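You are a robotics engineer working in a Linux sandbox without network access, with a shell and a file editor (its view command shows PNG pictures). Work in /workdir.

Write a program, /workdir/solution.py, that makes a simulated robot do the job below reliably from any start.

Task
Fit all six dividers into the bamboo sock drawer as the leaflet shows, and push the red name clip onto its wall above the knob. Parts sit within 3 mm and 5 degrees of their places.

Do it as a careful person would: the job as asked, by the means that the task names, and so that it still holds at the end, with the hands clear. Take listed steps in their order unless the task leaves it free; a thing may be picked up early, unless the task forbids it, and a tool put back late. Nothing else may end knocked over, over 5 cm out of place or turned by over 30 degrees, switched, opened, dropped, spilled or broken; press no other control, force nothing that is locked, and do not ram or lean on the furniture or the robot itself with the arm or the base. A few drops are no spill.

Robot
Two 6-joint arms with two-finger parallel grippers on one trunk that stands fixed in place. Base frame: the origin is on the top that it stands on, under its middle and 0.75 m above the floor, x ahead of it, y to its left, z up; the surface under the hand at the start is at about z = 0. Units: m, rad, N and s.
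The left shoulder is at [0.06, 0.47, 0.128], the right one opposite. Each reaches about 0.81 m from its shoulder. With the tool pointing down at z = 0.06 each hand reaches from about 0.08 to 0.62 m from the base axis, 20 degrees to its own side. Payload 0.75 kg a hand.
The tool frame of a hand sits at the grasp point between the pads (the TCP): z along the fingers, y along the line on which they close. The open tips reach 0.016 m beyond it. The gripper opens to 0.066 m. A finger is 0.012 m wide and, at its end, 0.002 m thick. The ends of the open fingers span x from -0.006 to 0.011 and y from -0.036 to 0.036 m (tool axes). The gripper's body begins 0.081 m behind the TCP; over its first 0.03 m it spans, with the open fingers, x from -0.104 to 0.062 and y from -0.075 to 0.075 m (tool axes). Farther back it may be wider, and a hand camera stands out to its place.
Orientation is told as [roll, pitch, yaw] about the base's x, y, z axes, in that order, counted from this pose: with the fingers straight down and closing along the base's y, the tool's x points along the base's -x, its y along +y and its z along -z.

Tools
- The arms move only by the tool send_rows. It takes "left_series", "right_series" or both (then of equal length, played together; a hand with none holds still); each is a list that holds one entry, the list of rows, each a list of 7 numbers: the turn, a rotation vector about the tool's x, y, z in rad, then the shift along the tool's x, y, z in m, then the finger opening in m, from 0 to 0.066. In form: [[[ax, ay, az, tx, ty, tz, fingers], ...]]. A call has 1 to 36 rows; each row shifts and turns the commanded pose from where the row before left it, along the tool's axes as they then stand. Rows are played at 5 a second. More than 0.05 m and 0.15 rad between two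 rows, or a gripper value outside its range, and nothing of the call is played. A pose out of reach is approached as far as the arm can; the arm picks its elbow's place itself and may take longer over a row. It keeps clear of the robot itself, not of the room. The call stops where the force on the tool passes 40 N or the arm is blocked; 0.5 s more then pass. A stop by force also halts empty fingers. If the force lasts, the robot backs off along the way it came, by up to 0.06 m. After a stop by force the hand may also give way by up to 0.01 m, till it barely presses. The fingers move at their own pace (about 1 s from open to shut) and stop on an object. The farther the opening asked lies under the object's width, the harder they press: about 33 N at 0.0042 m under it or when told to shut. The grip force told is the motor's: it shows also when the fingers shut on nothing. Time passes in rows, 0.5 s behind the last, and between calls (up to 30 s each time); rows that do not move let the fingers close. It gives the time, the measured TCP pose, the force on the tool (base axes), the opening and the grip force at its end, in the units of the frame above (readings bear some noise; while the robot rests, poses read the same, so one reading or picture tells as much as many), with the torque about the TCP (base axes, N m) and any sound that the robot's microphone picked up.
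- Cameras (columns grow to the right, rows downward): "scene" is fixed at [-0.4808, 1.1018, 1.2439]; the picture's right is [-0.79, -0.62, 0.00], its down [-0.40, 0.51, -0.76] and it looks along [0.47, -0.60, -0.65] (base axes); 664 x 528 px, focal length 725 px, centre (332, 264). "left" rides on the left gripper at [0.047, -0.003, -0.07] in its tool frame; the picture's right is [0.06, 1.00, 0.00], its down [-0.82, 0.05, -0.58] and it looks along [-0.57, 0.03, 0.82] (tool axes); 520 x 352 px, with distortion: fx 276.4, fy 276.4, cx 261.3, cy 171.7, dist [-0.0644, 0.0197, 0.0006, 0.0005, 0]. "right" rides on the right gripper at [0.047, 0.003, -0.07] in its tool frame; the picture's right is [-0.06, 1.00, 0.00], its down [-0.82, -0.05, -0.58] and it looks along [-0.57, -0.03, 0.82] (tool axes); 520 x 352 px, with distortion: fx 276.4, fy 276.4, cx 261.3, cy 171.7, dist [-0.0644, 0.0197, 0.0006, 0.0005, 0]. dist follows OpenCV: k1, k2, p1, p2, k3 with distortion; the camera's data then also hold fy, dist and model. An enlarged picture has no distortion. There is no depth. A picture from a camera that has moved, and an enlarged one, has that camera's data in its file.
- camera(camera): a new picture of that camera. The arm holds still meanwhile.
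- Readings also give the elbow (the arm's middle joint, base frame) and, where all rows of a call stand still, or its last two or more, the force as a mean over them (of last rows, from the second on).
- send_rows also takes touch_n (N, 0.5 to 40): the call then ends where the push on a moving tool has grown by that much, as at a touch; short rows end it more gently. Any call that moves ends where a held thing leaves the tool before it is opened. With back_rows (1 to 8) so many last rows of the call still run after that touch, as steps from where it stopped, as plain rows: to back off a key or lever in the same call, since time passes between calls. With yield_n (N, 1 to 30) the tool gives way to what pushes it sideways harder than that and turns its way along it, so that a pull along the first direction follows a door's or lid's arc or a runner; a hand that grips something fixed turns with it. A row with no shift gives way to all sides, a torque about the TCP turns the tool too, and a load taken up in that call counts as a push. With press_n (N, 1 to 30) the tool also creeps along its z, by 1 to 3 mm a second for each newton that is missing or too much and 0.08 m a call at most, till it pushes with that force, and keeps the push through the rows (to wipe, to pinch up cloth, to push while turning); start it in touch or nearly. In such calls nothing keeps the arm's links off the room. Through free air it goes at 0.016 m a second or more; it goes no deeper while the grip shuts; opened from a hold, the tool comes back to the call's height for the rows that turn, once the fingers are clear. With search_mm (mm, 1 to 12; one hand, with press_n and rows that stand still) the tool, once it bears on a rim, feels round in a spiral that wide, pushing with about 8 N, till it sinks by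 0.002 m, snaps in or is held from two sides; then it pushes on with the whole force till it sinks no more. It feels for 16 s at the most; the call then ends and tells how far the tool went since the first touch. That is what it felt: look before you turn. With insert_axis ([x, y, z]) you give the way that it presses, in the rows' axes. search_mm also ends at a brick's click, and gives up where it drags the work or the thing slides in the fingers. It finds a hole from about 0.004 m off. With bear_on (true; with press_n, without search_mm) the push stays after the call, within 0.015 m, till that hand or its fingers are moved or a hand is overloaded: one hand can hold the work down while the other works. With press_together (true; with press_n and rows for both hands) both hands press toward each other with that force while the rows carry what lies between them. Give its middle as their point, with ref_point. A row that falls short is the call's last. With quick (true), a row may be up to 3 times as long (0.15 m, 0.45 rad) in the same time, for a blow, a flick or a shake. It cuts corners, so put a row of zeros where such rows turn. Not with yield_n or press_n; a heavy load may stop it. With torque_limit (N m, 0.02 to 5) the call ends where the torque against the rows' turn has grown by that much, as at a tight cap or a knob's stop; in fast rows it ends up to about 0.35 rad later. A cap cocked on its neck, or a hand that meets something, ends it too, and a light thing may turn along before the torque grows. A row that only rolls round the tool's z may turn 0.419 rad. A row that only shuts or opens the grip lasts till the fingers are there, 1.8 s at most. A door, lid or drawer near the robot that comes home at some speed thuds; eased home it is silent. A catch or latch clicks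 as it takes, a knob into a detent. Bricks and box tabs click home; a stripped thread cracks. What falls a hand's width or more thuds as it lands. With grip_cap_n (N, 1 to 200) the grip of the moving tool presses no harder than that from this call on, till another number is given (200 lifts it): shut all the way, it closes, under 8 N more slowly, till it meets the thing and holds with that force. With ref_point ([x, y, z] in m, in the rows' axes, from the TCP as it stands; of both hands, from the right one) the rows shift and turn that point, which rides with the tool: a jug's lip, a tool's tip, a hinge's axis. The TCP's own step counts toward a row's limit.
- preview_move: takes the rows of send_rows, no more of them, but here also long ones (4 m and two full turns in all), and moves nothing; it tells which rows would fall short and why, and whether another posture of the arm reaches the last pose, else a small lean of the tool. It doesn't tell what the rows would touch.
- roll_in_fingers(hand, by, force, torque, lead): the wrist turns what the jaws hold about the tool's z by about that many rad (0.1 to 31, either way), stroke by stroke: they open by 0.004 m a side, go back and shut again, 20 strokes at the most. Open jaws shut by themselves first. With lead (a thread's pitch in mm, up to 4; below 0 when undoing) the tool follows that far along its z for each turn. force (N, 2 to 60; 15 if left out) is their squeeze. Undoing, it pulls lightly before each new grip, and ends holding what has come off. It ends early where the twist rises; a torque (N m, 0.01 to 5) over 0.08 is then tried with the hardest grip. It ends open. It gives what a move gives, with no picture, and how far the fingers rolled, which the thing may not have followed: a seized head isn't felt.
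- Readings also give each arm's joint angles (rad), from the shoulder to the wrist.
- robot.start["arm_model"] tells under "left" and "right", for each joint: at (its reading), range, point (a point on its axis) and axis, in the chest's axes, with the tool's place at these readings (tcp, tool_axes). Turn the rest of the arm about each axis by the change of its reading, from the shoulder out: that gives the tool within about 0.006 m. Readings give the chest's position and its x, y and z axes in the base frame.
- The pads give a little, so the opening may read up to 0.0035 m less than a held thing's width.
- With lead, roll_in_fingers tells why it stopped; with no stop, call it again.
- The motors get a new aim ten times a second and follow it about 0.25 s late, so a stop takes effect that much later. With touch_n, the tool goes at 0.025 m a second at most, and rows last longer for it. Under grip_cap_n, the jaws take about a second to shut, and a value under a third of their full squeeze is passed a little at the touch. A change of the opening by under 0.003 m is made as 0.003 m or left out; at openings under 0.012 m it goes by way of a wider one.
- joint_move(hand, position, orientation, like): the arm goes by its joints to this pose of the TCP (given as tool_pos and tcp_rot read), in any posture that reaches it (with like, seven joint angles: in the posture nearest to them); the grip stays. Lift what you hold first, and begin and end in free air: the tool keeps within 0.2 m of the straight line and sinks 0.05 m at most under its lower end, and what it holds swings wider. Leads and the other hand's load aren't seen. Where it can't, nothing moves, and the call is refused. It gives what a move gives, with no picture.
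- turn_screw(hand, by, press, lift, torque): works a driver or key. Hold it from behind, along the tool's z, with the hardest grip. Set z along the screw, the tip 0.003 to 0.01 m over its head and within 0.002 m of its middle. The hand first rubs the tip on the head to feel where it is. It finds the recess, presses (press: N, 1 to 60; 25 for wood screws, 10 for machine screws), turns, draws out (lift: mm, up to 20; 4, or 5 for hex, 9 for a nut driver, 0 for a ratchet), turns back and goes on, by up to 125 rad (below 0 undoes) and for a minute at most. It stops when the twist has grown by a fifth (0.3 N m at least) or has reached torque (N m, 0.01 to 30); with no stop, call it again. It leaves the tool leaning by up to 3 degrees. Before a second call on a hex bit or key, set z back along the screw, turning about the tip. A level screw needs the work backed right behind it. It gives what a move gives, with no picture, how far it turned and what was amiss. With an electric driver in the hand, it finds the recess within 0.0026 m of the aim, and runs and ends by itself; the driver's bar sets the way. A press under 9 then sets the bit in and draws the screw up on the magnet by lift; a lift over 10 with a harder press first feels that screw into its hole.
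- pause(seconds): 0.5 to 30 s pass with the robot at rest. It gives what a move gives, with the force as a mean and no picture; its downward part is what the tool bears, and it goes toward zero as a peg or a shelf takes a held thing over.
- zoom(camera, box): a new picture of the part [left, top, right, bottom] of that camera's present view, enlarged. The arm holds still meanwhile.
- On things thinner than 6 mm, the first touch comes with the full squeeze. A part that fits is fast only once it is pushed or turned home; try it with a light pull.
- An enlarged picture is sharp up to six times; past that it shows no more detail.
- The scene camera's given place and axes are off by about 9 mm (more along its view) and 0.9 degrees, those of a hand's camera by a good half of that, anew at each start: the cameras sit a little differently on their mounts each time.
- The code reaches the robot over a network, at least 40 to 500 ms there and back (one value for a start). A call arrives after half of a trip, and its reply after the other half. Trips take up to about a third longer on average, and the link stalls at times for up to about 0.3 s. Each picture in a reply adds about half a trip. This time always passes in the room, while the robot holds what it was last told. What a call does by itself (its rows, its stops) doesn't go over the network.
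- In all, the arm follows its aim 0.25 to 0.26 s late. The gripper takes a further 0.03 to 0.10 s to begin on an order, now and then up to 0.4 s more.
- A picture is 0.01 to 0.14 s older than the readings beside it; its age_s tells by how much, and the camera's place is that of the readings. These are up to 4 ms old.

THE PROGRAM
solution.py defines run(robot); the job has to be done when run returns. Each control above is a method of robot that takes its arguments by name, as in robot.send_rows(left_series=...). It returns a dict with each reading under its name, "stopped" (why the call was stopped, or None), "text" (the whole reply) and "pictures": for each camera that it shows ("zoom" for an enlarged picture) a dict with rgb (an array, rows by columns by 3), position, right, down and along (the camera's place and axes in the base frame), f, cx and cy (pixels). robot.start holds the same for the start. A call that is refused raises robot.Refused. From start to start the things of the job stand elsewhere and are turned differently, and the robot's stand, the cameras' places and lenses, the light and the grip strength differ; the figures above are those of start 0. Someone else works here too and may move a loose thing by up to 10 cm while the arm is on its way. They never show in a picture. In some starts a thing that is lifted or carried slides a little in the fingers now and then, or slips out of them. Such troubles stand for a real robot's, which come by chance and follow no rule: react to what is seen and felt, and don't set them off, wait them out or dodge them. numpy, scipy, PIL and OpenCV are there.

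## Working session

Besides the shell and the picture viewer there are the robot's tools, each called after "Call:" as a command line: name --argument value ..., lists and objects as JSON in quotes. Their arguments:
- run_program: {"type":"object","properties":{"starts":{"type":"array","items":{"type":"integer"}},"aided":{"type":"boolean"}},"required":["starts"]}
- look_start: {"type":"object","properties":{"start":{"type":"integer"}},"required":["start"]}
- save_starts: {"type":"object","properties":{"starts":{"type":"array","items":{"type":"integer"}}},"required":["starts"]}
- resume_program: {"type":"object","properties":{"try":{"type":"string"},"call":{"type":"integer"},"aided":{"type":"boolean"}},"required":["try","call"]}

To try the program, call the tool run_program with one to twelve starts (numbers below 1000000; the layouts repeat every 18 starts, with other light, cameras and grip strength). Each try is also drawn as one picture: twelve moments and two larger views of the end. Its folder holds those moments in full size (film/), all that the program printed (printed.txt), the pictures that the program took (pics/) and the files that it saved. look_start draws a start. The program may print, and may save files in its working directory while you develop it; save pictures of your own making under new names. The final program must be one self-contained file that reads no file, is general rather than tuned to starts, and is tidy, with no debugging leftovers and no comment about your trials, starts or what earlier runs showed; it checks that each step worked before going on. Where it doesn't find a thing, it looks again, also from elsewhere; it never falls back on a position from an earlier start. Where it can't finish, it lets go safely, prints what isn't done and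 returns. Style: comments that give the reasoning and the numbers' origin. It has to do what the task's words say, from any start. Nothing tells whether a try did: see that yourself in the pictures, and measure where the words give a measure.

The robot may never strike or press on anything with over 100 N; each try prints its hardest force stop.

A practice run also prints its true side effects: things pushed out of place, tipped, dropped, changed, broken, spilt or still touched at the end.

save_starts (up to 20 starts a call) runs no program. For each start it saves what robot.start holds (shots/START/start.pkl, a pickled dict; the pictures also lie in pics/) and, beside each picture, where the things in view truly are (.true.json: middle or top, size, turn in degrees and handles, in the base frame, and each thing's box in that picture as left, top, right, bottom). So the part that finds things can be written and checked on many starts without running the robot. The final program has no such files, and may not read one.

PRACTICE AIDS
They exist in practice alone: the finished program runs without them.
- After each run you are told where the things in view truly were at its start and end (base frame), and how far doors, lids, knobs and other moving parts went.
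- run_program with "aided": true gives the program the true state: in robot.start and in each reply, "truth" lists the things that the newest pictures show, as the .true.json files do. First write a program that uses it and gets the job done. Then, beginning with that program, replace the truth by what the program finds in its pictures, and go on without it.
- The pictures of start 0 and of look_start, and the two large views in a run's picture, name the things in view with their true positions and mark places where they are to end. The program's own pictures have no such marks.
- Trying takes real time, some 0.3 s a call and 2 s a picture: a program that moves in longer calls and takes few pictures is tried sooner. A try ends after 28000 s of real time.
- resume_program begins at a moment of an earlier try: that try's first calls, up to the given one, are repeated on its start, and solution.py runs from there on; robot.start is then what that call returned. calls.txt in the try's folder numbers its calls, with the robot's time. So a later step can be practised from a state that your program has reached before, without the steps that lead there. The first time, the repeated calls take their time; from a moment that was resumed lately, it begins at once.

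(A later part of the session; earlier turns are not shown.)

Call:
run_program --starts '[15,19,20,23,24,25,26,29]'

```text
start 15: the program ran to its end; ended at 2095 s after 1452 calls; force stops 0; side effects: none; picture: runs/015_start15/film.png
truly, at the start (base frame, m): bamboo sock drawer middle [0.438, 0.147, 0.045], turned -86.0 degrees; long divider middle [0.392, 0.39, 0.038], turned 0.0 degrees; long divider middle [0.392, 0.335, 0.038], turned 0.0 degrees; short divider middle [0.352, -0.115, 0.038], turned 0.0 degrees; short divider middle [0.352, -0.16, 0.038], turned 0.0 degrees; short divider middle [0.352, -0.205, 0.038], turned 0.0 degrees; short divider middle [0.352, -0.25, 0.038], turned 0.0 degrees; red name clip middle [0.386, 0.419, 0.022], turned -170.0 degrees; grey work board middle [0.392, 0.11, 0.01], turned -90.0 degrees; sock drawer leaflet middle [0.71, 0.073, 0.133], turned -91.0 degrees; base tier left door middle [0.331, 0.587, 0.121], turned to 0.0 degrees (shut 0.0, open 150.0); base tier front snap bead middle [0.44, 0.589, 0.217], slid to 0.0 (shut 0.0, open 0.004)
truly, at the end (base frame, m): bamboo sock drawer middle [0.438, 0.148, 0.045], turned -86.0 degrees; long divider middle [0.416, 0.147, 0.05], turned -86.0 degrees; long divider middle [0.48, 0.151, 0.05], turned -86.0 degrees; short divider middle [0.442, 0.241, 0.05], turned 4.0 degrees; short divider middle [0.446, 0.181, 0.05], turned -176.0 degrees; short divider middle [0.45, 0.118, 0.05], turned 4.0 degrees; short divider middle [0.454, 0.056, 0.05], turned -176.0 degrees; red name clip middle [0.241, 0.26, 0.022], turned 135.0 degrees; base tier left door middle [0.331, 0.587, 0.121], turned to 0.0 degrees (shut 0.0, open 150.0); base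 tier front snap bead middle [0.44, 0.589, 0.217], slid to 0.0 (shut 0.0, open 0.004); sponge middle [0.26, -0.57, 0.016]; base tier door frame middle [0.44, 0.587, 0.096], turned to 90.0 degrees (shut 0.0, open 90.0); grey work board middle [0.392, 0.11, 0.01], turned -90.0 degrees; base tier right door middle [0.549, 0.587, 0.121], turned to 0.0 degrees (shut 0.0, open 150.0)
truly, parts that move: base tier left door turns from 0 (shut) to 150 (open) degrees: 0 at the start, 0 to 0 on the way, 0 at the end; base tier front snap bead slides from 0 (shut) to 4 (open) mm: 0 at the start, 0 to 0 on the way, 0 at the end; base tier door frame turns from 0 (shut) to 90 (open) degrees: 90 at the start, 90 to 90 on the way, 90 at the end; base tier right door turns from 0 (shut) to 150 (open) degrees: 0 at the start, 0 to 0 on the way, 0 at the end; base tier left side panel turns from 0 (shut) to 90 (open) degrees: 90 at the start, 90 to 90 on the way, 90 at the end
name clip: the grip missed it
Not done: 1 x name clip not fitted.

start 19: the program ran to its end; ended at 1292 s after 652 calls; force stops 0; side effects: none; picture: runs/015_start19/film.png
truly, at the start (base frame, m): bamboo sock drawer middle [0.355, 0.091, 0.045], turned -149.0 degrees; long divider middle [0.392, 0.39, 0.038], turned 0.0 degrees; long divider middle [0.392, 0.335, 0.038], turned 0.0 degrees; short divider middle [0.352, -0.115, 0.038], turned 0.0 degrees; short divider middle [0.352, -0.16, 0.038], turned 0.0 degrees; short divider middle [0.352, -0.205, 0.038], turned 0.0 degrees; short divider middle [0.352, -0.25, 0.038], turned 0.0 degrees; red name clip middle [0.361, 0.453, 0.022], turned 120.0 degrees; grey work board middle [0.392, 0.11, 0.01], turned -90.0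 degrees; sock drawer leaflet middle [0.709, 0.126, 0.133], turned -91.0 degrees; base tier left door middle [0.324, 0.585, 0.121], turned to 0.0 degrees (shut 0.0, open 150.0)
truly, at the end (base frame, m): bamboo sock drawer middle [0.355, 0.091, 0.045], turned -149.0 degrees; long divider middle [0.344, 0.11, 0.05], turned 31.0 degrees; long divider middle [0.377, 0.055, 0.05], turned -149.0 degrees; short divider middle [0.44, 0.13, 0.05], turned -59.0 degrees; short divider middle [0.387, 0.099, 0.05], turned 121.0 degrees; short divider middle [0.333, 0.066, 0.05], turned 121.0 degrees; short divider middle [0.28, 0.034, 0.05], turned -59.0 degrees; red name clip middle [0.242, 0.23, 0.022], turned 45.0 degrees; base tier left door middle [0.324, 0.585, 0.121], turned to 0.0 degrees (shut 0.0, open 150.0); base tier front snap bead middle [0.433, 0.588, 0.217], slid to 0.0 (shut 0.0, open 0.004); base tier door frame middle [0.433, 0.586, 0.096], turned to 90.0 degrees (shut 0.0, open 90.0); grey work board middle [0.392, 0.11, 0.01], turned -90.0 degrees; base tier right door middle [0.542, 0.585, 0.121], turned to 0.0 degrees (shut 0.0, open 150.0)
truly, parts that move: base tier left door turns from 0 (shut) to 150 (open) degrees: 0 at the start, 0 to 0 on the way, 0 at the end; base tier front snap bead slides from 0 (shut) to 4 (open) mm: 0 at the start, 0 to 0 on the way, 0 at the end; base tier door frame turns from 0 (shut) to 90 (open) degrees: 90 at the start, 90 to 90 on the way, 90 at the end; base tier right door turns from 0 (shut) to 150 (open) degrees: 0 at the start, 0 to 0 on the way, 0 at the end; base tier left side panel turns from 0 (shut) to 90 (open) degrees: 90 at the start, 90 to 90 on the way, 90 at the end
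Not done: 1 x name clip not fitted.

start 20: the program ran to its end; ended at 1427 s after 694 calls; force stops 0; side effects: none; picture: runs/015_start20/film.png
truly, at the start (base frame, m): bamboo sock drawer middle [0.364, 0.107, 0.045], turned -110.0 degrees; long divider middle [0.392, 0.39, 0.038], turned 0.0 degrees; long divider middle [0.392, 0.335, 0.038], turned 0.0 degrees; short divider middle [0.352, -0.115, 0.038], turned 0.0 degrees; short divider middle [0.352, -0.16, 0.038], turned 0.0 degrees; short divider middle [0.352, -0.205, 0.038], turned 0.0 degrees; short divider middle [0.352, -0.25, 0.038], turned 0.0 degrees; red name clip middle [0.468, 0.482, 0.022], turned 160.0 degrees; grey work board middle [0.392, 0.11, 0.01], turned -90.0 degrees; sock drawer leaflet middle [0.704, 0.11, 0.133], turned -90.0 degrees
truly, at the end (base frame, m): bamboo sock drawer middle [0.364, 0.107, 0.045], turned -110.0 degrees; long divider middle [0.342, 0.115, 0.05], turned -109.0 degrees; long divider middle [0.403, 0.094, 0.05], turned 71.0 degrees; short divider middle [0.403, 0.192, 0.05], turned 160.0 degrees; short divider middle [0.383, 0.134, 0.05], turned 160.0 degrees; short divider middle [0.363, 0.075, 0.05], turned -20.0 degrees; short divider middle [0.342, 0.016, 0.05], turned 160.0 degrees; red name clip middle [0.468, 0.482, 0.022], turned 160.0 degrees; base tier left door middle [0.331, 0.587, 0.121], turned to 0.0 degrees (shut 0.0, open 150.0); base tier front snap bead middle [0.44, 0.589, 0.217], slid to 0.0 (shut 0.0, open 0.004); base tier door frame middle [0.44, 0.587, 0.096], turned to 90.0 degrees (shut 0.0, open 90.0); grey work board middle [0.392, 0.11, 0.01], turned -90.0 degrees; base tier right door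 middle [0.549, 0.587, 0.121], turned to 0.0 degrees (shut 0.0, open 150.0)
truly, parts that move: base tier front snap bead slides from 0 (shut) to 4 (open) mm: 0 at the start, 0 to 0 on the way, 0 at the end; base tier door frame turns from 0 (shut) to 90 (open) degrees: 90 at the start, 90 to 90 on the way, 90 at the end; base tier right door turns from 0 (shut) to 150 (open) degrees: 0 at the start, 0 to 0 on the way, 0 at the end; base tier left door turns from 0 (shut) to 150 (open) degrees: 0 at the start, 0 to 0 on the way, 0 at the end; base tier left side panel turns from 0 (shut) to 90 (open) degrees: 90 at the start, 90 to 90 on the way, 90 at the end; base tier right side panel turns from 0 (shut) to 90 (open) degrees: 90 at the start, 90 to 90 on the way, 90 at the end
name clip: the name clip is not where it should be
name clip: the name clip is not where it should be
name clip: the name clip is not where it should be
name clip: the name clip is not where it should be
name clip: the name clip is not where it should be
name clip: the name clip is not where it should be
name clip: the name clip is not where it should be
name clip: the name clip is not where it should be
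Not done: 1 x name clip not fitted.

start 23: the program ran to its end; ended at 2029 s after 1170 calls; force stops 0; side effects: none; picture: runs/015_start23/film.png
truly, at the start (base frame, m): bamboo sock drawer middle [0.413, 0.15, 0.045], turned -81.0 degrees; long divider middle [0.392, 0.44, 0.038], turned 0.0 degrees; long divider middle [0.392, 0.385, 0.038], turned 0.0 degrees; short divider middle [0.352, -0.065, 0.038], turned 0.0 degrees; short divider middle [0.352, -0.11, 0.038], turned 0.0 degrees; short divider middle [0.352, -0.155, 0.038], turned 0.0 degrees; short divider middle [0.352, -0.2, 0.038], turned 0.0 degrees; red name clip middle [0.426, 0.476, 0.022], turned -13.0 degrees; grey work board middle [0.392, 0.16, 0.01], turned -90.0 degrees; base tier left door middle [0.314, 0.632, 0.121], turned to 0.0 degrees (shut 0.0, open 150.0); base tier door frame middle [0.423, 0.631, 0.096], turned to 90.0 degrees (shut 0.0, open 90.0); sock drawer leaflet middle [0.711, 0.183, 0.133], turned -91.0 degrees
truly, at the end (base frame, m): bamboo sock drawer middle [0.414, 0.148, 0.045], turned -80.0 degrees; long divider middle [0.456, 0.155, 0.05], turned -80.0 degrees; long divider middle [0.393, 0.145, 0.05], turned -80.0 degrees; short divider middle [0.408, 0.242, 0.05], turned -171.0 degrees; short divider middle [0.419, 0.18, 0.05], turned 10.0 degrees; short divider middle [0.429, 0.119, 0.05], turned 9.0 degrees; short divider middle [0.44, 0.058, 0.05], turned -170.0 degrees; red name clip middle [0.426, 0.476, 0.022], turned -13.0 degrees; sponge middle [0.26, -0.52, 0.016]; grey work board middle [0.392, 0.16, 0.01], turned -90.0 degrees; base tier left door middle [0.314, 0.632, 0.121], turned to 0.0 degrees (shut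 0.0, open 150.0); base tier door frame middle [0.423, 0.631, 0.096], turned to 90.0 degrees (shut 0.0, open 90.0); base tier right door middle [0.532, 0.629, 0.121], turned to 0.0 degrees (shut 0.0, open 150.0); spray bottle trigger middle [0.494, -0.709, 0.225], turned to -0.0 degrees (shut 0.0, open 20.0); marker pen middle [0.35, -0.72, 0.009], turned -15.0 degrees
truly, parts that move: base tier left door turns from 0 (shut) to 150 (open) degrees: 0 at the start, 0 to 0 on the way, 0 at the end; base tier door frame turns from 0 (shut) to 90 (open) degrees: 90 at the start, 90 to 90 on the way, 90 at the end; spray bottle trigger turns from 0 (shut) to 20 (open) degrees: -0 at the start, -0 to -0 on the way, -0 at the end; base tier right door turns from 0 (shut) to 150 (open) degrees: 0 at the start, 0 to 0 on the way, 0 at the end; base tier front snap bead slides from 0 (shut) to 4 (open) mm: 0 at the start, 0 to 0 on the way, 0 at the end; base tier left side panel turns from 0 (shut) to 90 (open) degrees: 90 at the start, 90 to 90 on the way, 90 at the end
Not done: 1 x short divider not fitted.
Not done: 1 x name clip not fitted.

start 24: the program ran to its end; ended at 865 s after 487 calls; force stops 0; side effects: none; picture: runs/015_start24/film.png
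truly, at the start (base frame, m): bamboo sock drawer middle [0.397, 0.16, 0.045], turned -90.0 degrees; long divider middle [0.392, 0.44, 0.038], turned 0.0 degrees; long divider middle [0.392, 0.385, 0.038], turned 0.0 degrees; short divider middle [0.352, -0.065, 0.038], turned 0.0 degrees; short divider middle [0.352, -0.11, 0.038], turned 0.0 degrees; short divider middle [0.352, -0.155, 0.038], turned 0.0 degrees; short divider middle [0.352, -0.2, 0.038], turned 0.0 degrees; red name clip middle [0.472, 0.513, 0.022], turned 166.0 degrees; grey work board middle [0.392, 0.16, 0.01], turned -90.0 degrees; sock drawer leaflet middle [0.71, 0.157, 0.133], turned -91.0 degrees
truly, at the end (base frame, m): bamboo sock drawer middle [0.397, 0.16, 0.045], turned -90.0 degrees; long divider middle [0.374, 0.16, 0.05], turned -90.0 degrees; long divider middle [0.438, 0.16, 0.05], turned -90.0 degrees; short divider middle [0.407, 0.253, 0.05], turned 180.0 degrees; short divider middle [0.406, 0.191, 0.05], turned 0.0 degrees; short divider middle [0.406, 0.129, 0.05], turned 180.0 degrees; short divider middle [0.407, 0.066, 0.05], turned 0.0 degrees; red name clip middle [0.506, 0.16, 0.071], turned 90.0 degrees; sponge middle [0.26, -0.52, 0.016]; grey work board middle [0.392, 0.16, 0.01], turned -90.0 degrees; base tier left door middle [0.331, 0.637, 0.121], turned to 0.0 degrees (shut 0.0, open 150.0); base tier front snap bead middle [0.44, 0.639, 0.217], slid to 0.0 (shut 0.0, open 0.004); base tier door frame middle [0.44, 0.637, 0.096], turned to 90.0 degrees (shut 0.0, open 90.0); base tier right door middle [0.549, 0.637, 0.121], turned to 0.0 degrees (shut 0.0, open 150.0)
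truly, parts that move: base tier front snap bead slides from 0 (shut) to 4 (open) mm: 0 at the start, 0 to 0 on the way, 0 at the end; base tier left door turns from 0 (shut) to 150 (open) degrees: 0 at the start, 0 to 0 on the way, 0 at the end; base tier door frame turns from 0 (shut) to 90 (open) degrees: 90 at the start, 90 to 90 on the way, 90 at the end; base tier right door turns from 0 (shut) to 150 (open) degrees: 0 at the start, 0 to 0 on the way, 0 at the end; base tier left side panel turns from 0 (shut) to 90 (open) degrees: 90 at the start, 90 to 90 on the way, 90 at the end

start 25: the program ran to its end; ended at 1214 s after 583 calls; force stops 0; side effects: none; picture: runs/015_start25/film.png
truly, at the start (base frame, m): bamboo sock drawer middle [0.395, 0.058, 0.045], turned -5.0 degrees; long divider middle [0.392, 0.39, 0.038], turned 0.0 degrees; long divider middle [0.392, 0.335, 0.038], turned 0.0 degrees; short divider middle [0.352, -0.115, 0.038], turned 0.0 degrees; short divider middle [0.352, -0.16, 0.038], turned 0.0 degrees; short divider middle [0.352, -0.205, 0.038], turned 0.0 degrees; short divider middle [0.352, -0.25, 0.038], turned 0.0 degrees; red name clip middle [0.451, 0.463, 0.022], turned 138.0 degrees; grey work board middle [0.392, 0.11, 0.01], turned -90.0 degrees
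truly, at the end (base frame, m): bamboo sock drawer middle [0.395, 0.058, 0.045], turned -5.0 degrees; long divider middle [0.393, 0.036, 0.05], turned 175.0 degrees; long divider middle [0.399, 0.1, 0.05], turned 175.0 degrees; short divider middle [0.303, 0.076, 0.05], turned -95.0 degrees; short divider middle [0.364, 0.07, 0.05], turned 85.0 degrees; short divider middle [0.427, 0.065, 0.05], turned -94.0 degrees; short divider middle [0.489, 0.061, 0.05], turned -95.0 degrees; red name clip middle [0.386, -0.032, 0.071], turned 175.0 degrees; base tier left door middle [0.331, 0.587, 0.121], turned to 0.0 degrees (shut 0.0, open 150.0); base tier front snap bead middle [0.44, 0.589, 0.217], slid to 0.0 (shut 0.0, open 0.004); sponge middle [0.26, -0.57, 0.016]; base tier door frame middle [0.44, 0.587, 0.096], turned to 90.0 degrees (shut 0.0, open 90.0); grey work board middle [0.392, 0.11, 0.01], turned -90.0 degrees; base tier right door middle [0.549, 0.587, 0.121], turned to 0.0 degrees (shut 0.0, open 150.0)
truly, parts that move: spray bottle trigger turns from 0 (shut) to 20 (open) degrees: -0 at the start, -0 to -0 on the way, -0 at the end; base tier door frame turns from 0 (shut) to 90 (open) degrees: 90 at the start, 90 to 90 on the way, 90 at the end; base tier left door turns from 0 (shut) to 150 (open) degrees: 0 at the start, 0 to 0 on the way, 0 at the end; base tier right door turns from 0 (shut) to 150 (open) degrees: 0 at the start, 0 to 0 on the way, 0 at the end; base tier left side panel turns from 0 (shut) to 90 (open) degrees: 90 at the start, 90 to 90 on the way, 90 at the end; base tier front snap bead slides from 0 (shut) to 4 (open) mm: 0 at the start, 0 to 0 on the way, 0 at the end; base tier right side panel turns from 0 (shut) to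 90 (open) degrees: 90 at the start, 90 to 90 on the way, 90 at the end
name clip: the name clip is not where it should be

start 26: the program ran to its end; ended at 794 s after 409 calls; force stops 0; side effects: none; picture: runs/015_start26/film.png
truly, at the start (base frame, m): bamboo sock drawer middle [0.355, 0.131, 0.045], turned -22.0 degrees; long divider middle [0.392, 0.39, 0.038], turned 0.0 degrees; long divider middle [0.392, 0.335, 0.038], turned 0.0 degrees; short divider middle [0.352, -0.115, 0.038], turned 0.0 degrees; short divider middle [0.352, -0.16, 0.038], turned 0.0 degrees; short divider middle [0.352, -0.205, 0.038], turned 0.0 degrees; short divider middle [0.352, -0.25, 0.038], turned 0.0 degrees; red name clip middle [0.484, 0.48, 0.022], turned 57.0 degrees; grey work board middle [0.392, 0.11, 0.01], turned -90.0 degrees; sock drawer leaflet middle [0.709, 0.09, 0.133], turned -89.0 degrees
truly, at the end (base frame, m): bamboo sock drawer middle [0.355, 0.13, 0.045], turned -22.0 degrees; long divider middle [0.371, 0.169, 0.05], turned -22.0 degrees; long divider middle [0.347, 0.109, 0.05], turned 158.0 degrees; short divider middle [0.273, 0.174, 0.05], turned 68.0 degrees; short divider middle [0.33, 0.15, 0.05], turned -112.0 degrees; short divider middle [0.388, 0.127, 0.05], turned 68.0 degrees; short divider middle [0.445, 0.104, 0.05], turned -112.0 degrees; red name clip middle [0.32, 0.049, 0.071], turned 158.0 degrees; base tier left door middle [0.331, 0.587, 0.121], turned to 0.0 degrees (shut 0.0, open 150.0); sponge middle [0.26, -0.57, 0.016]; base tier door frame middle [0.44, 0.587, 0.096], turned to 90.0 degrees (shut 0.0, open 90.0); grey work board middle [0.392, 0.11, 0.01], turned -90.0 degrees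; base tier right door middle [0.549, 0.587, 0.121], turned to 0.0 degrees (shut 0.0, open 150.0)
truly, parts that move: base tier door frame turns from 0 (shut) to 90 (open) degrees: 90 at the start, 90 to 90 on the way, 90 at the end; base tier left door turns from 0 (shut) to 150 (open) degrees: 0 at the start, 0 to 0 on the way, 0 at the end; base tier right door turns from 0 (shut) to 150 (open) degrees: 0 at the start, 0 to 0 on the way, 0 at the end; base tier left side panel turns from 0 (shut) to 90 (open) degrees: 90 at the start, 90 to 90 on the way, 90 at the end; base tier front snap bead slides from 0 (shut) to 4 (open) mm: 0 at the start, 0 to 0 on the way, 0 at the end; base tier right side panel turns from 0 (shut) to 90 (open) degrees: 90 at the start, 90 to 90 on the way, 90 at the end
name clip: the grip missed it

start 29: the program ran to its end; ended at 846 s after 418 calls; force stops 0; side effects: none; picture: runs/015_start29/film.png
truly, at the start (base frame, m): bamboo sock drawer middle [0.38, 0.164, 0.045], turned 123.0 degrees; long divider middle [0.392, 0.44, 0.038], turned 0.0 degrees; long divider middle [0.392, 0.385, 0.038], turned 0.0 degrees; short divider middle [0.352, -0.065, 0.038], turned 0.0 degrees; short divider middle [0.352, -0.11, 0.038], turned 0.0 degrees; short divider middle [0.352, -0.155, 0.038], turned 0.0 degrees; short divider middle [0.352, -0.2, 0.038], turned 0.0 degrees; red name clip middle [0.421, 0.559, 0.022], turned -82.0 degrees; grey work board middle [0.392, 0.16, 0.01], turned -90.0 degrees; base tier door frame middle [0.44, 0.637, 0.096], turned to 90.0 degrees (shut 0.0, open 90.0); base tier left door middle [0.331, 0.637, 0.121], turned to 0.0 degrees (shut 0.0, open 150.0);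 base tier right door middle [0.549, 0.637, 0.121], turned to 0.0 degrees (shut 0.0, open 150.0); sock drawer leaflet middle [0.704, 0.16, 0.133], turned -90.0 degrees
truly, at the end (base frame, m): bamboo sock drawer middle [0.379, 0.163, 0.045], turned 123.0 degrees; long divider middle [0.397, 0.175, 0.05], turned -57.0 degrees; long divider middle [0.344, 0.14, 0.05], turned 123.0 degrees; short divider middle [0.319, 0.235, 0.05], turned -147.0 degrees; short divider middle [0.353, 0.183, 0.05], turned -146.0 degrees; short divider middle [0.387, 0.132, 0.05], turned 33.0 degrees; short divider middle [0.422, 0.08, 0.05], turned 33.0 degrees; red name clip middle [0.453, 0.212, 0.071], turned -57.0 degrees; sponge middle [0.26, -0.52, 0.016]; grey work board middle [0.392, 0.16, 0.01], turned -90.0 degrees; base tier left door middle [0.331, 0.637, 0.121], turned to 0.0 degrees (shut 0.0, open 150.0); base tier door frame middle [0.44, 0.637, 0.096], turned to 90.0 degrees (shut 0.0, open 90.0); base tier right door middle [0.549, 0.637, 0.121], turned to 0.0 degrees (shut 0.0, open 150.0)
truly, parts that move: base tier door frame turns from 0 (shut) to 90 (open) degrees: 90 at the start, 90 to 90 on the way, 90 at the end; base tier left door turns from 0 (shut) to 150 (open) degrees: 0 at the start, 0 to 0 on the way, 0 at the end; base tier right door turns from 0 (shut) to 150 (open) degrees: 0 at the start, 0 to 0 on the way, 0 at the end; base tier front snap bead slides from 0 (shut) to 4 (open) mm: 0 at the start, 0 to 0 on the way, 0 at the end; base tier left side panel turns from 0 (shut) to 90 (open) degrees: 90 at the start, 90 to 90 on the way, 90 at the end; base tier right side panel turns from 0 (shut) to 90 (open) degrees: 90 at the start, 90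 to 90 on the way, 90 at the end
name clip: the name clip is not where it should be
```

```bash
cd /workdir && ls && wc -l src/* dev/tail.py && ls runs | tail -30
```

```text
dev
pics
runs
shots
solution.py
src
src_v13
start0
    93 src/p1_geometry.py
   213 src/p2_shapes.py
   476 src/p3_vision.py
   256 src/p4_arm.py
   323 src/p5_bench.py
   147 src/p6_moves.py
   161 src/p7_plan.py
   239 src/p8_job.py
    63 dev/tail.py
  1971 total
011_start0
011_start7
012_start0
012_start1
012_start11
012_start15
012_start3
012_start5
012_start7
012_start9
013_start0
013_start1
013_start15
013_start3
013_start5
013_start9
014_start18
014_start21
014_start22
014_start27
014_start28
014_start33
015_start15
015_start19
015_start20
015_start23
015_start24
015_start25
015_start26
015_start29
```

```bash
cd /workdir && cat src/p1_geometry.py src/p2_shapes.py
```

```text
"""Fits six dividers into the sock drawer and pushes the name clip onto its front wall.

The leaflet's order: two long dividers (slots up), four short ones across them (slots down),
then the clip above the knob.

The grooves leave about a millimetre of play, while the arms are off by a centimetre and some
degrees. So everything rests on fitting the parts' known outlines to pictures: first to map
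the table and to calibrate both arms, then to measure each held part against the drawer while
the free hand watches from the side.
"""
import contextlib
import functools
import itertools

import cv2
import numpy as np
from scipy.optimize import least_squares
from scipy.spatial.transform import Rotation

MM = 1e-3
DEG = np.pi / 180


class Trouble(Exception):
    """A step did not work."""


# ---------------------------------------------------------------------------------------------
# Poses (4 x 4 matrices)
# ---------------------------------------------------------------------------------------------

def pose(rotation=np.eye(3), place=(0, 0, 0)):
    T = np.eye(4)
    T[:3, :3], T[:3, 3] = rotation, place
    return T


def matrix(vector):
    return cv2.Rodrigues(np.array(vector, float))[0]


def rotvec(R):
    axis = np.array([R[2, 1] - R[1, 2], R[0, 2] - R[2, 0], R[1, 0] - R[0, 1]]) / 2
    sin, cos = np.linalg.norm(axis), (np.trace(R) - 1) / 2
    if sin < 1e-6:
        return axis if cos > 0 else cv2.Rodrigues(np.array(R))[0].ravel()
    return axis * np.arctan2(sin, cos) / sin


def shift(x=0.0, y=0.0, z=0.0):
    return pose(place=(x, y, z))


def turn(x=0.0, y=0.0, z=0.0):
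    return pose(matrix((x, y, z)))


def inverse(T):
    return pose(T[:3, :3].T, -T[:3, :3].T @ T[:3, 3])


def apply(T, points):
    return np.asarray(points) @ T[:3, :3].T + T[:3, 3]


def nudge(T, step):
    """T shifted by step[:3] and turned about its own origin by step[3:], in base axes."""
    return pose(matrix(step[3:]) @ T[:3, :3], T[:3, 3] + step[:3])


def offset(T, origin):
    """The step with which nudge takes origin to T."""
    return np.r_[T[:3, 3] - origin[:3, 3], rotvec(T[:3, :3] @ origin[:3, :3].T)]


def heading(T):
    return np.arctan2(T[1, 0], T[0, 0])


def unit(vectors):
    return vectors / (np.linalg.norm(vectors, axis=-1, keepdims=True) + 1e-12)


def span(reach, step):
    """Evenly spaced values from -reach to reach, zero among them."""
    return np.linspace(-reach, reach, 2 * int(np.ceil(reach / step - 1e-9)) + 1)




def cheapest(choices):
    """The things among pairs of (cost, thing), cheapest first."""
    return [thing for _, thing in sorted(choices, key=lambda choice: choice[0])]
# ---------------------------------------------------------------------------------------------
# What the things look like. Sizes are in mm, measured on the parts in enlarged pictures. Each
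# thing's origin is the middle of its foot, with x along its length and z up.
# ---------------------------------------------------------------------------------------------

# Typical RGB of each material's upward and sideward faces. Only the ratios between neighbouring
# faces are used, which neither exposure nor a colour cast changes.
COLOURS = {
    'beyond': ((150, 150, 140), (150, 150, 140)),
    'mat': ((125, 125, 125), (125, 125, 125)),
    'table': ((185, 135, 92), (150, 100, 60)),
    'ply': ((205, 160, 100), (150, 105, 60)),
    'block': ((140, 100, 70), (90, 60, 40)),
    'bamboo': ((245, 205, 125), (175, 125, 55)),
    'floor': ((220, 172, 102), (175, 125, 55)),
    'groove': ((140, 100, 50), (100, 65, 25)),
    'green': ((120, 200, 175), (55, 125, 105)),
    'white': ((235, 235, 235), (160, 160, 152)),
    'red': ((215, 90, 75), (150, 45, 40)),
    'hollow': ((120, 40, 35), (85, 25, 22)),
    'dark': ((55, 50, 47), (45, 42, 40)),
}
MATERIAL = {name: i for i, name in enumerate(COLOURS)}
# Log brightness, red against green and green against blue. The last two weigh more, because
# shadows hardly change them.
SHADE_AXES = np.array([[1 / 3, 1.5, 0], [1 / 3, -1.5, 1.2], [1 / 3, 0, -1.2]], np.float32)


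def shade(rgb):
    return np.log(np.asarray(rgb, np.float32) + 12) @ SHADE_AXES


SHADES = shade(list(COLOURS.values()))

MAT_Z = 8.5 * MM                      # top of the work board, above the table
RIM, FLOOR = 72 * MM, 12 * MM         # the drawer's, above its foot
LONG_GROOVES = (-32, 32)              # across the drawer; also the short dividers' slots
SHORT_GROOVES = (-93, -31, 31, 93)    # along the drawer; also the long dividers' slots
STEM = np.array([0, -105.5, 37]) * MM  # where the knob's stem meets the front wall


class Shape:
    """A solid made of boxes, with points a millimetre apart along its telling edges."""

    def __init__(self, boxes, edges=()):
        sides = np.array([box[:3] for box in boxes], float) * MM
        self.low, self.high = sides.min(2), sides.max(2)
        self.material = np.array([MATERIAL[box[3]] for box in boxes])
        self.corners = np.array(list(itertools.product(*zip(self.low.min(0), self.high.max(0)))))
        self.half_length, self.half_width, self.height = self.high.max(0)
        self.hues = SHADES[self.material[0], :, 1:]
        if edges:
            ends = np.array([[[v[k] if isinstance(v, tuple) else v for v in edge] for k in (0, 1)]
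                             for edge in edges], float) * MM
            along = ends[:, 1] - ends[:, 0]
            counts = np.round(np.linalg.norm(along, axis=1) / MM).astype(int)
            edge = np.repeat(np.arange(len(edges)), counts)
            self.count = counts[edge]
            self.rank = np.concatenate([np.arange(n) - n // 2 for n in counts])
            fraction = (self.rank + self.count // 2 + 0.5) / self.count
            self.points = ends[edge, 0] + fraction[:, None] * along[edge]
            self.tangents = unit(along[edge])
            self.axis = np.abs(self.tangents).argmax(1)


def drawer_shape():
    """330 x 210 x 72, on 4.5 mm feet; 6 mm walls with a 5 mm lining that has 6.2 mm grooves."""
    boxes, edges = [((-164, 164), (-104, 104), (4.5, 12), 'floor')], []
    walls = ((165, 105, SHORT_GROOVES, False), (105, 165, LONG_GROOVES, True))
    for (half, out, grooves, swap), s in itertools.product(walls, (-1, 1)):
        outer, back, inner = s * out, s * (out - 6), s * (out - 11)
        wall = [((-half, half), (outer, back), (4.5, 72), 'bamboo')]
        lines = [((2 - half, half - 2), outer, z) for z in (4.5, 72)]
        lines.append((s * half * (-1 if swap else 1), outer, (5, 70)))
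        cuts = [6 - half] + [g + k * 3.1 for g in grooves for k in (-1, 1)] + [half - 6]
        for a, b in zip(cuts[::2], cuts[1::2]):
            wall.append(((a, b), (back, inner), (4.5, 72), 'bamboo'))
            lines += [((a + 7, b - 7), inner, z) for z in (12, 72)]
        for g in grooves:  # a thin skin gives each groove its shadowed colour
            wall.append(((g - 3.1, g + 3.1), (back, back - s * 0.05), (12, 71.9), 'groove'))
            for k in (-1, 1):
                wall.append(((g + k * 3.1, g + k * 3.05), (back, inner + s * 0.05), (12, 71.9),
                             'groove'))
                lines.append((g + k * 3.1, inner, (16, 67)))
        boxes += [(b[1], b[0], *b[2:]) if swap else b for b in wall]
        edges += [(e[1], e[0], e[2]) if swap else e for e in lines]
    return Shape(boxes, edges)


def divider_shape(half, slots, slot_width, slots_up, material):
    """5 thick and 58 high, with slots 30 deep. Edges stop short of the chamfered corners."""
    back, root, mouth, way = (0, 28, 58, 1) if slots_up else (58, 30, 0, -1)
    flanks = [g + k * slot_width / 2 for g in slots for k in (-1, 1)]
    cuts = [-half] + flanks + [half]
    teeth = list(zip(cuts[::2], cuts[1::2]))
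    boxes = [((-half, half), (-2.5, 2.5), (back, root), material)]
    boxes += [(tooth, (-2.5, 2.5), (0, 58), material) for tooth in teeth]
    edges = [(x, (-1.5, 1.5), 58) for x in (-half, half)]
    for y in (-2.5, 2.5):
        edges += [((4 - half, half - 4), y, back)] + [((a + 4, b - 4), y, mouth) for a, b in teeth]
        edges += [(x, y, (5, 56)) for x in (-half, half)]
        edges += [(x, y, (root + 2 * way, mouth - 6 * way)) for x in flanks]
        edges += [((g - 2, g + 2), y, root) for g in slots]
    return Shape(boxes, edges)


def clip_shape():
    """A channel 48 x 18 x 26, open below, with a label of 40 x 15 on both sides."""
    boxes, edges = [((-24, 24), (-9, 9), (23, 26), 'red')], []
    for s in (-1, 1):
        boxes += [((-24, 24), (9 * s, 5.9 * s), (0, 26), 'red'),
                  ((-20, 20), (9 * s, 9.05 * s), (6, 21), 'white'),
                  ((-23.9, 23.9), (5.9 * s, 5.85 * s), (0.1, 23), 'hollow'),
                  ((-23.9, 23.9), (5.9 * s, 0), (22.95, 23), 'hollow')]
        edges += [((-23, 23), 9 * s, z) for z in (0, 26)]
        edges += [((-23, 23), 5.9 * s, 0), (24 * s, (-8, 8), 26)]
        edges += [((-19, 19), 9.05 * s, z) for z in (6, 21)] + [(24 * s, (-5, 5), 23)]
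        for k in (-1, 1):
            edges += [(24 * k, 9 * s, (1, 25)), (24 * k, 5.9 * s, (4, 22)),
                      (20 * k, 9.05 * s, (7, 20))]
    return Shape(boxes, edges)


def board_shape():
    """A grey mat of 856 x 376 with a plywood border, and the table round it."""
    boxes = [((-428, 428), (-188, 188), (-1, 0), 'mat'),
             ((-440, 440), (-200, 200), (-8.5, -1), 'ply'),
             ((-1200, 1200), (-450, 450), (-30, -8.5), 'table')]
    edges = [e for s in (-1, 1) for e in (((-425, 425), 188 * s, 0), (428 * s, (-185, 185), 0))]
    return Shape(boxes, edges)


def hand_shape(opening):
    """The gripper in its tool frame, a little oversize: it serves to tell what it hides."""
    boxes = [((-25, 25), (-78, 78), (-118, -76)), ((-35, 35), (-35, 35), (-230, -118)),
             ((-115, -35), (-30, 30), (-160, -90)), ((20, 66), (-11, 11), (-96, -84))]
    for s in (-1, 1):
        inner = opening / 2 / MM - 0.5
        boxes.append(((-32, 32), (s * inner, s * (inner + 24)), (-76, -45)))
        for back in (4, 8, 13, 19, 26, 34, 46, 62):  # the fingers taper toward their tips
            outer = inner + min(3 + 0.45 * back, 24)
            boxes.append(((-2.5 - 0.36 * back, 10 + 0.2 * back), (s * inner, s * outer),
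                          (17 - back, 17 - 0.7 * back + 3)))
    return Shape([(*box, 'dark') for box in boxes])


DRAWER, CLIP, BOARD = drawer_shape(), clip_shape(), board_shape()
LONG = divider_shape(157.3, SHORT_GROOVES, 6.8, True, 'green')
SHORT = divider_shape(97.5, LONG_GROOVES, 6.4, False, 'white')
NAMES = {BOARD: 'board', DRAWER: 'drawer', LONG: 'long divider', SHORT: 'short divider',
         CLIP: 'name clip'}
RACKS = {shape: Shape([((s * x - 12, s * x + 12), (-13, 13), (0, 12), 'block') for s in (-1, 1)])
         for shape, x in ((LONG, 100), (SHORT, 64))}  # the blocks in which the dividers stand
KNOB = Shape([((-15, 15), (-126, -105), (22, 52), 'bamboo')])
UPPER_ARM = Shape([((-30, 30), (-30, 30), (0, 300), 'dark'),
                   ((-60, 60), (-60, 60), (-90, 70), 'dark'),
                   ((-35, 85), (-56, 56), (245, 335), 'dark')])
FOREARM = Shape([((-30, 30), (-45, 45), (0, 330), 'dark')])


class Body:
    """A shape at a pose; distances to it count as shorter by berth."""

    def __init__(self, shape, T, berth=0.0):
        self.shape, self.T, self.berth = shape, T, berth

    def corners(self):
        return apply(self.T, self.shape.corners)

    def middle(self):
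        return self.corners().mean(0)

    def upright(self):
        return self.T[2, 2] > 0.99 and abs(self.T[2, 3] - MAT_Z) < 4 * MM

    def level(self):
        """Its pose if it stands exactly upright on the mat."""
        return shift(*self.T[:2, 3], MAT_Z) @ turn(z=heading(self.T))

    def distances(self, points):
        local = apply(inverse(self.T), points)[:, None]
        outside = np.maximum(np.maximum(self.shape.low - local, local - self.shape.high), 0)
        return np.sqrt((outside ** 2).sum(2).min(1)) - self.berth


def cast(origin, rays, bodies):
    """For each ray: how far along it the first body is, that body's number, the material there,
    and 1 for a side face."""
    depth = np.full(len(rays), np.inf)
    met, material, sideward = np.zeros((3, len(rays)), int)
    for number, body in enumerate(bodies, 1):
        R = body.T[:3, :3]
        start, local = (origin - body.T[:3, 3]) @ R, (rays @ R).astype(np.float32)
        slope = 1 / np.where(np.abs(local) < 1e-9, 1e-9, local)
        low, high = np.float32(body.shape.low - start), np.float32(body.shape.high - start)
        a, b = low.min(0) * slope, high.max(0) * slope
        leave = np.maximum(a, b).min(1)
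        i = np.flatnonzero((np.minimum(a, b).max(1) <= leave) & (leave > 0))
        if not len(i):
            continue
        a, b = (side.T[:, None, :] * slope[i].T[:, :, None] for side in (low, high))
        faces = np.minimum(a, b)
        enter = faces.max(0)
        enter[(enter > np.maximum(a, b).min(0)) | (enter <= 0)] = np.inf
        row, box = np.arange(len(i)), enter.argmin(1)
        axis = faces[:, row, box].argmax(0)
        nearer = enter[row, box] < depth[i]
        depth[i[nearer]], met[i[nearer]] = enter[row, box][nearer], number
        material[i[nearer]] = body.shape.material[box[nearer]]
        sideward[i[nearer]] = (-np.sign(local[i, axis]) * R[2, axis] < 0.7)[nearer]
    return depth, met, material, sideward
```

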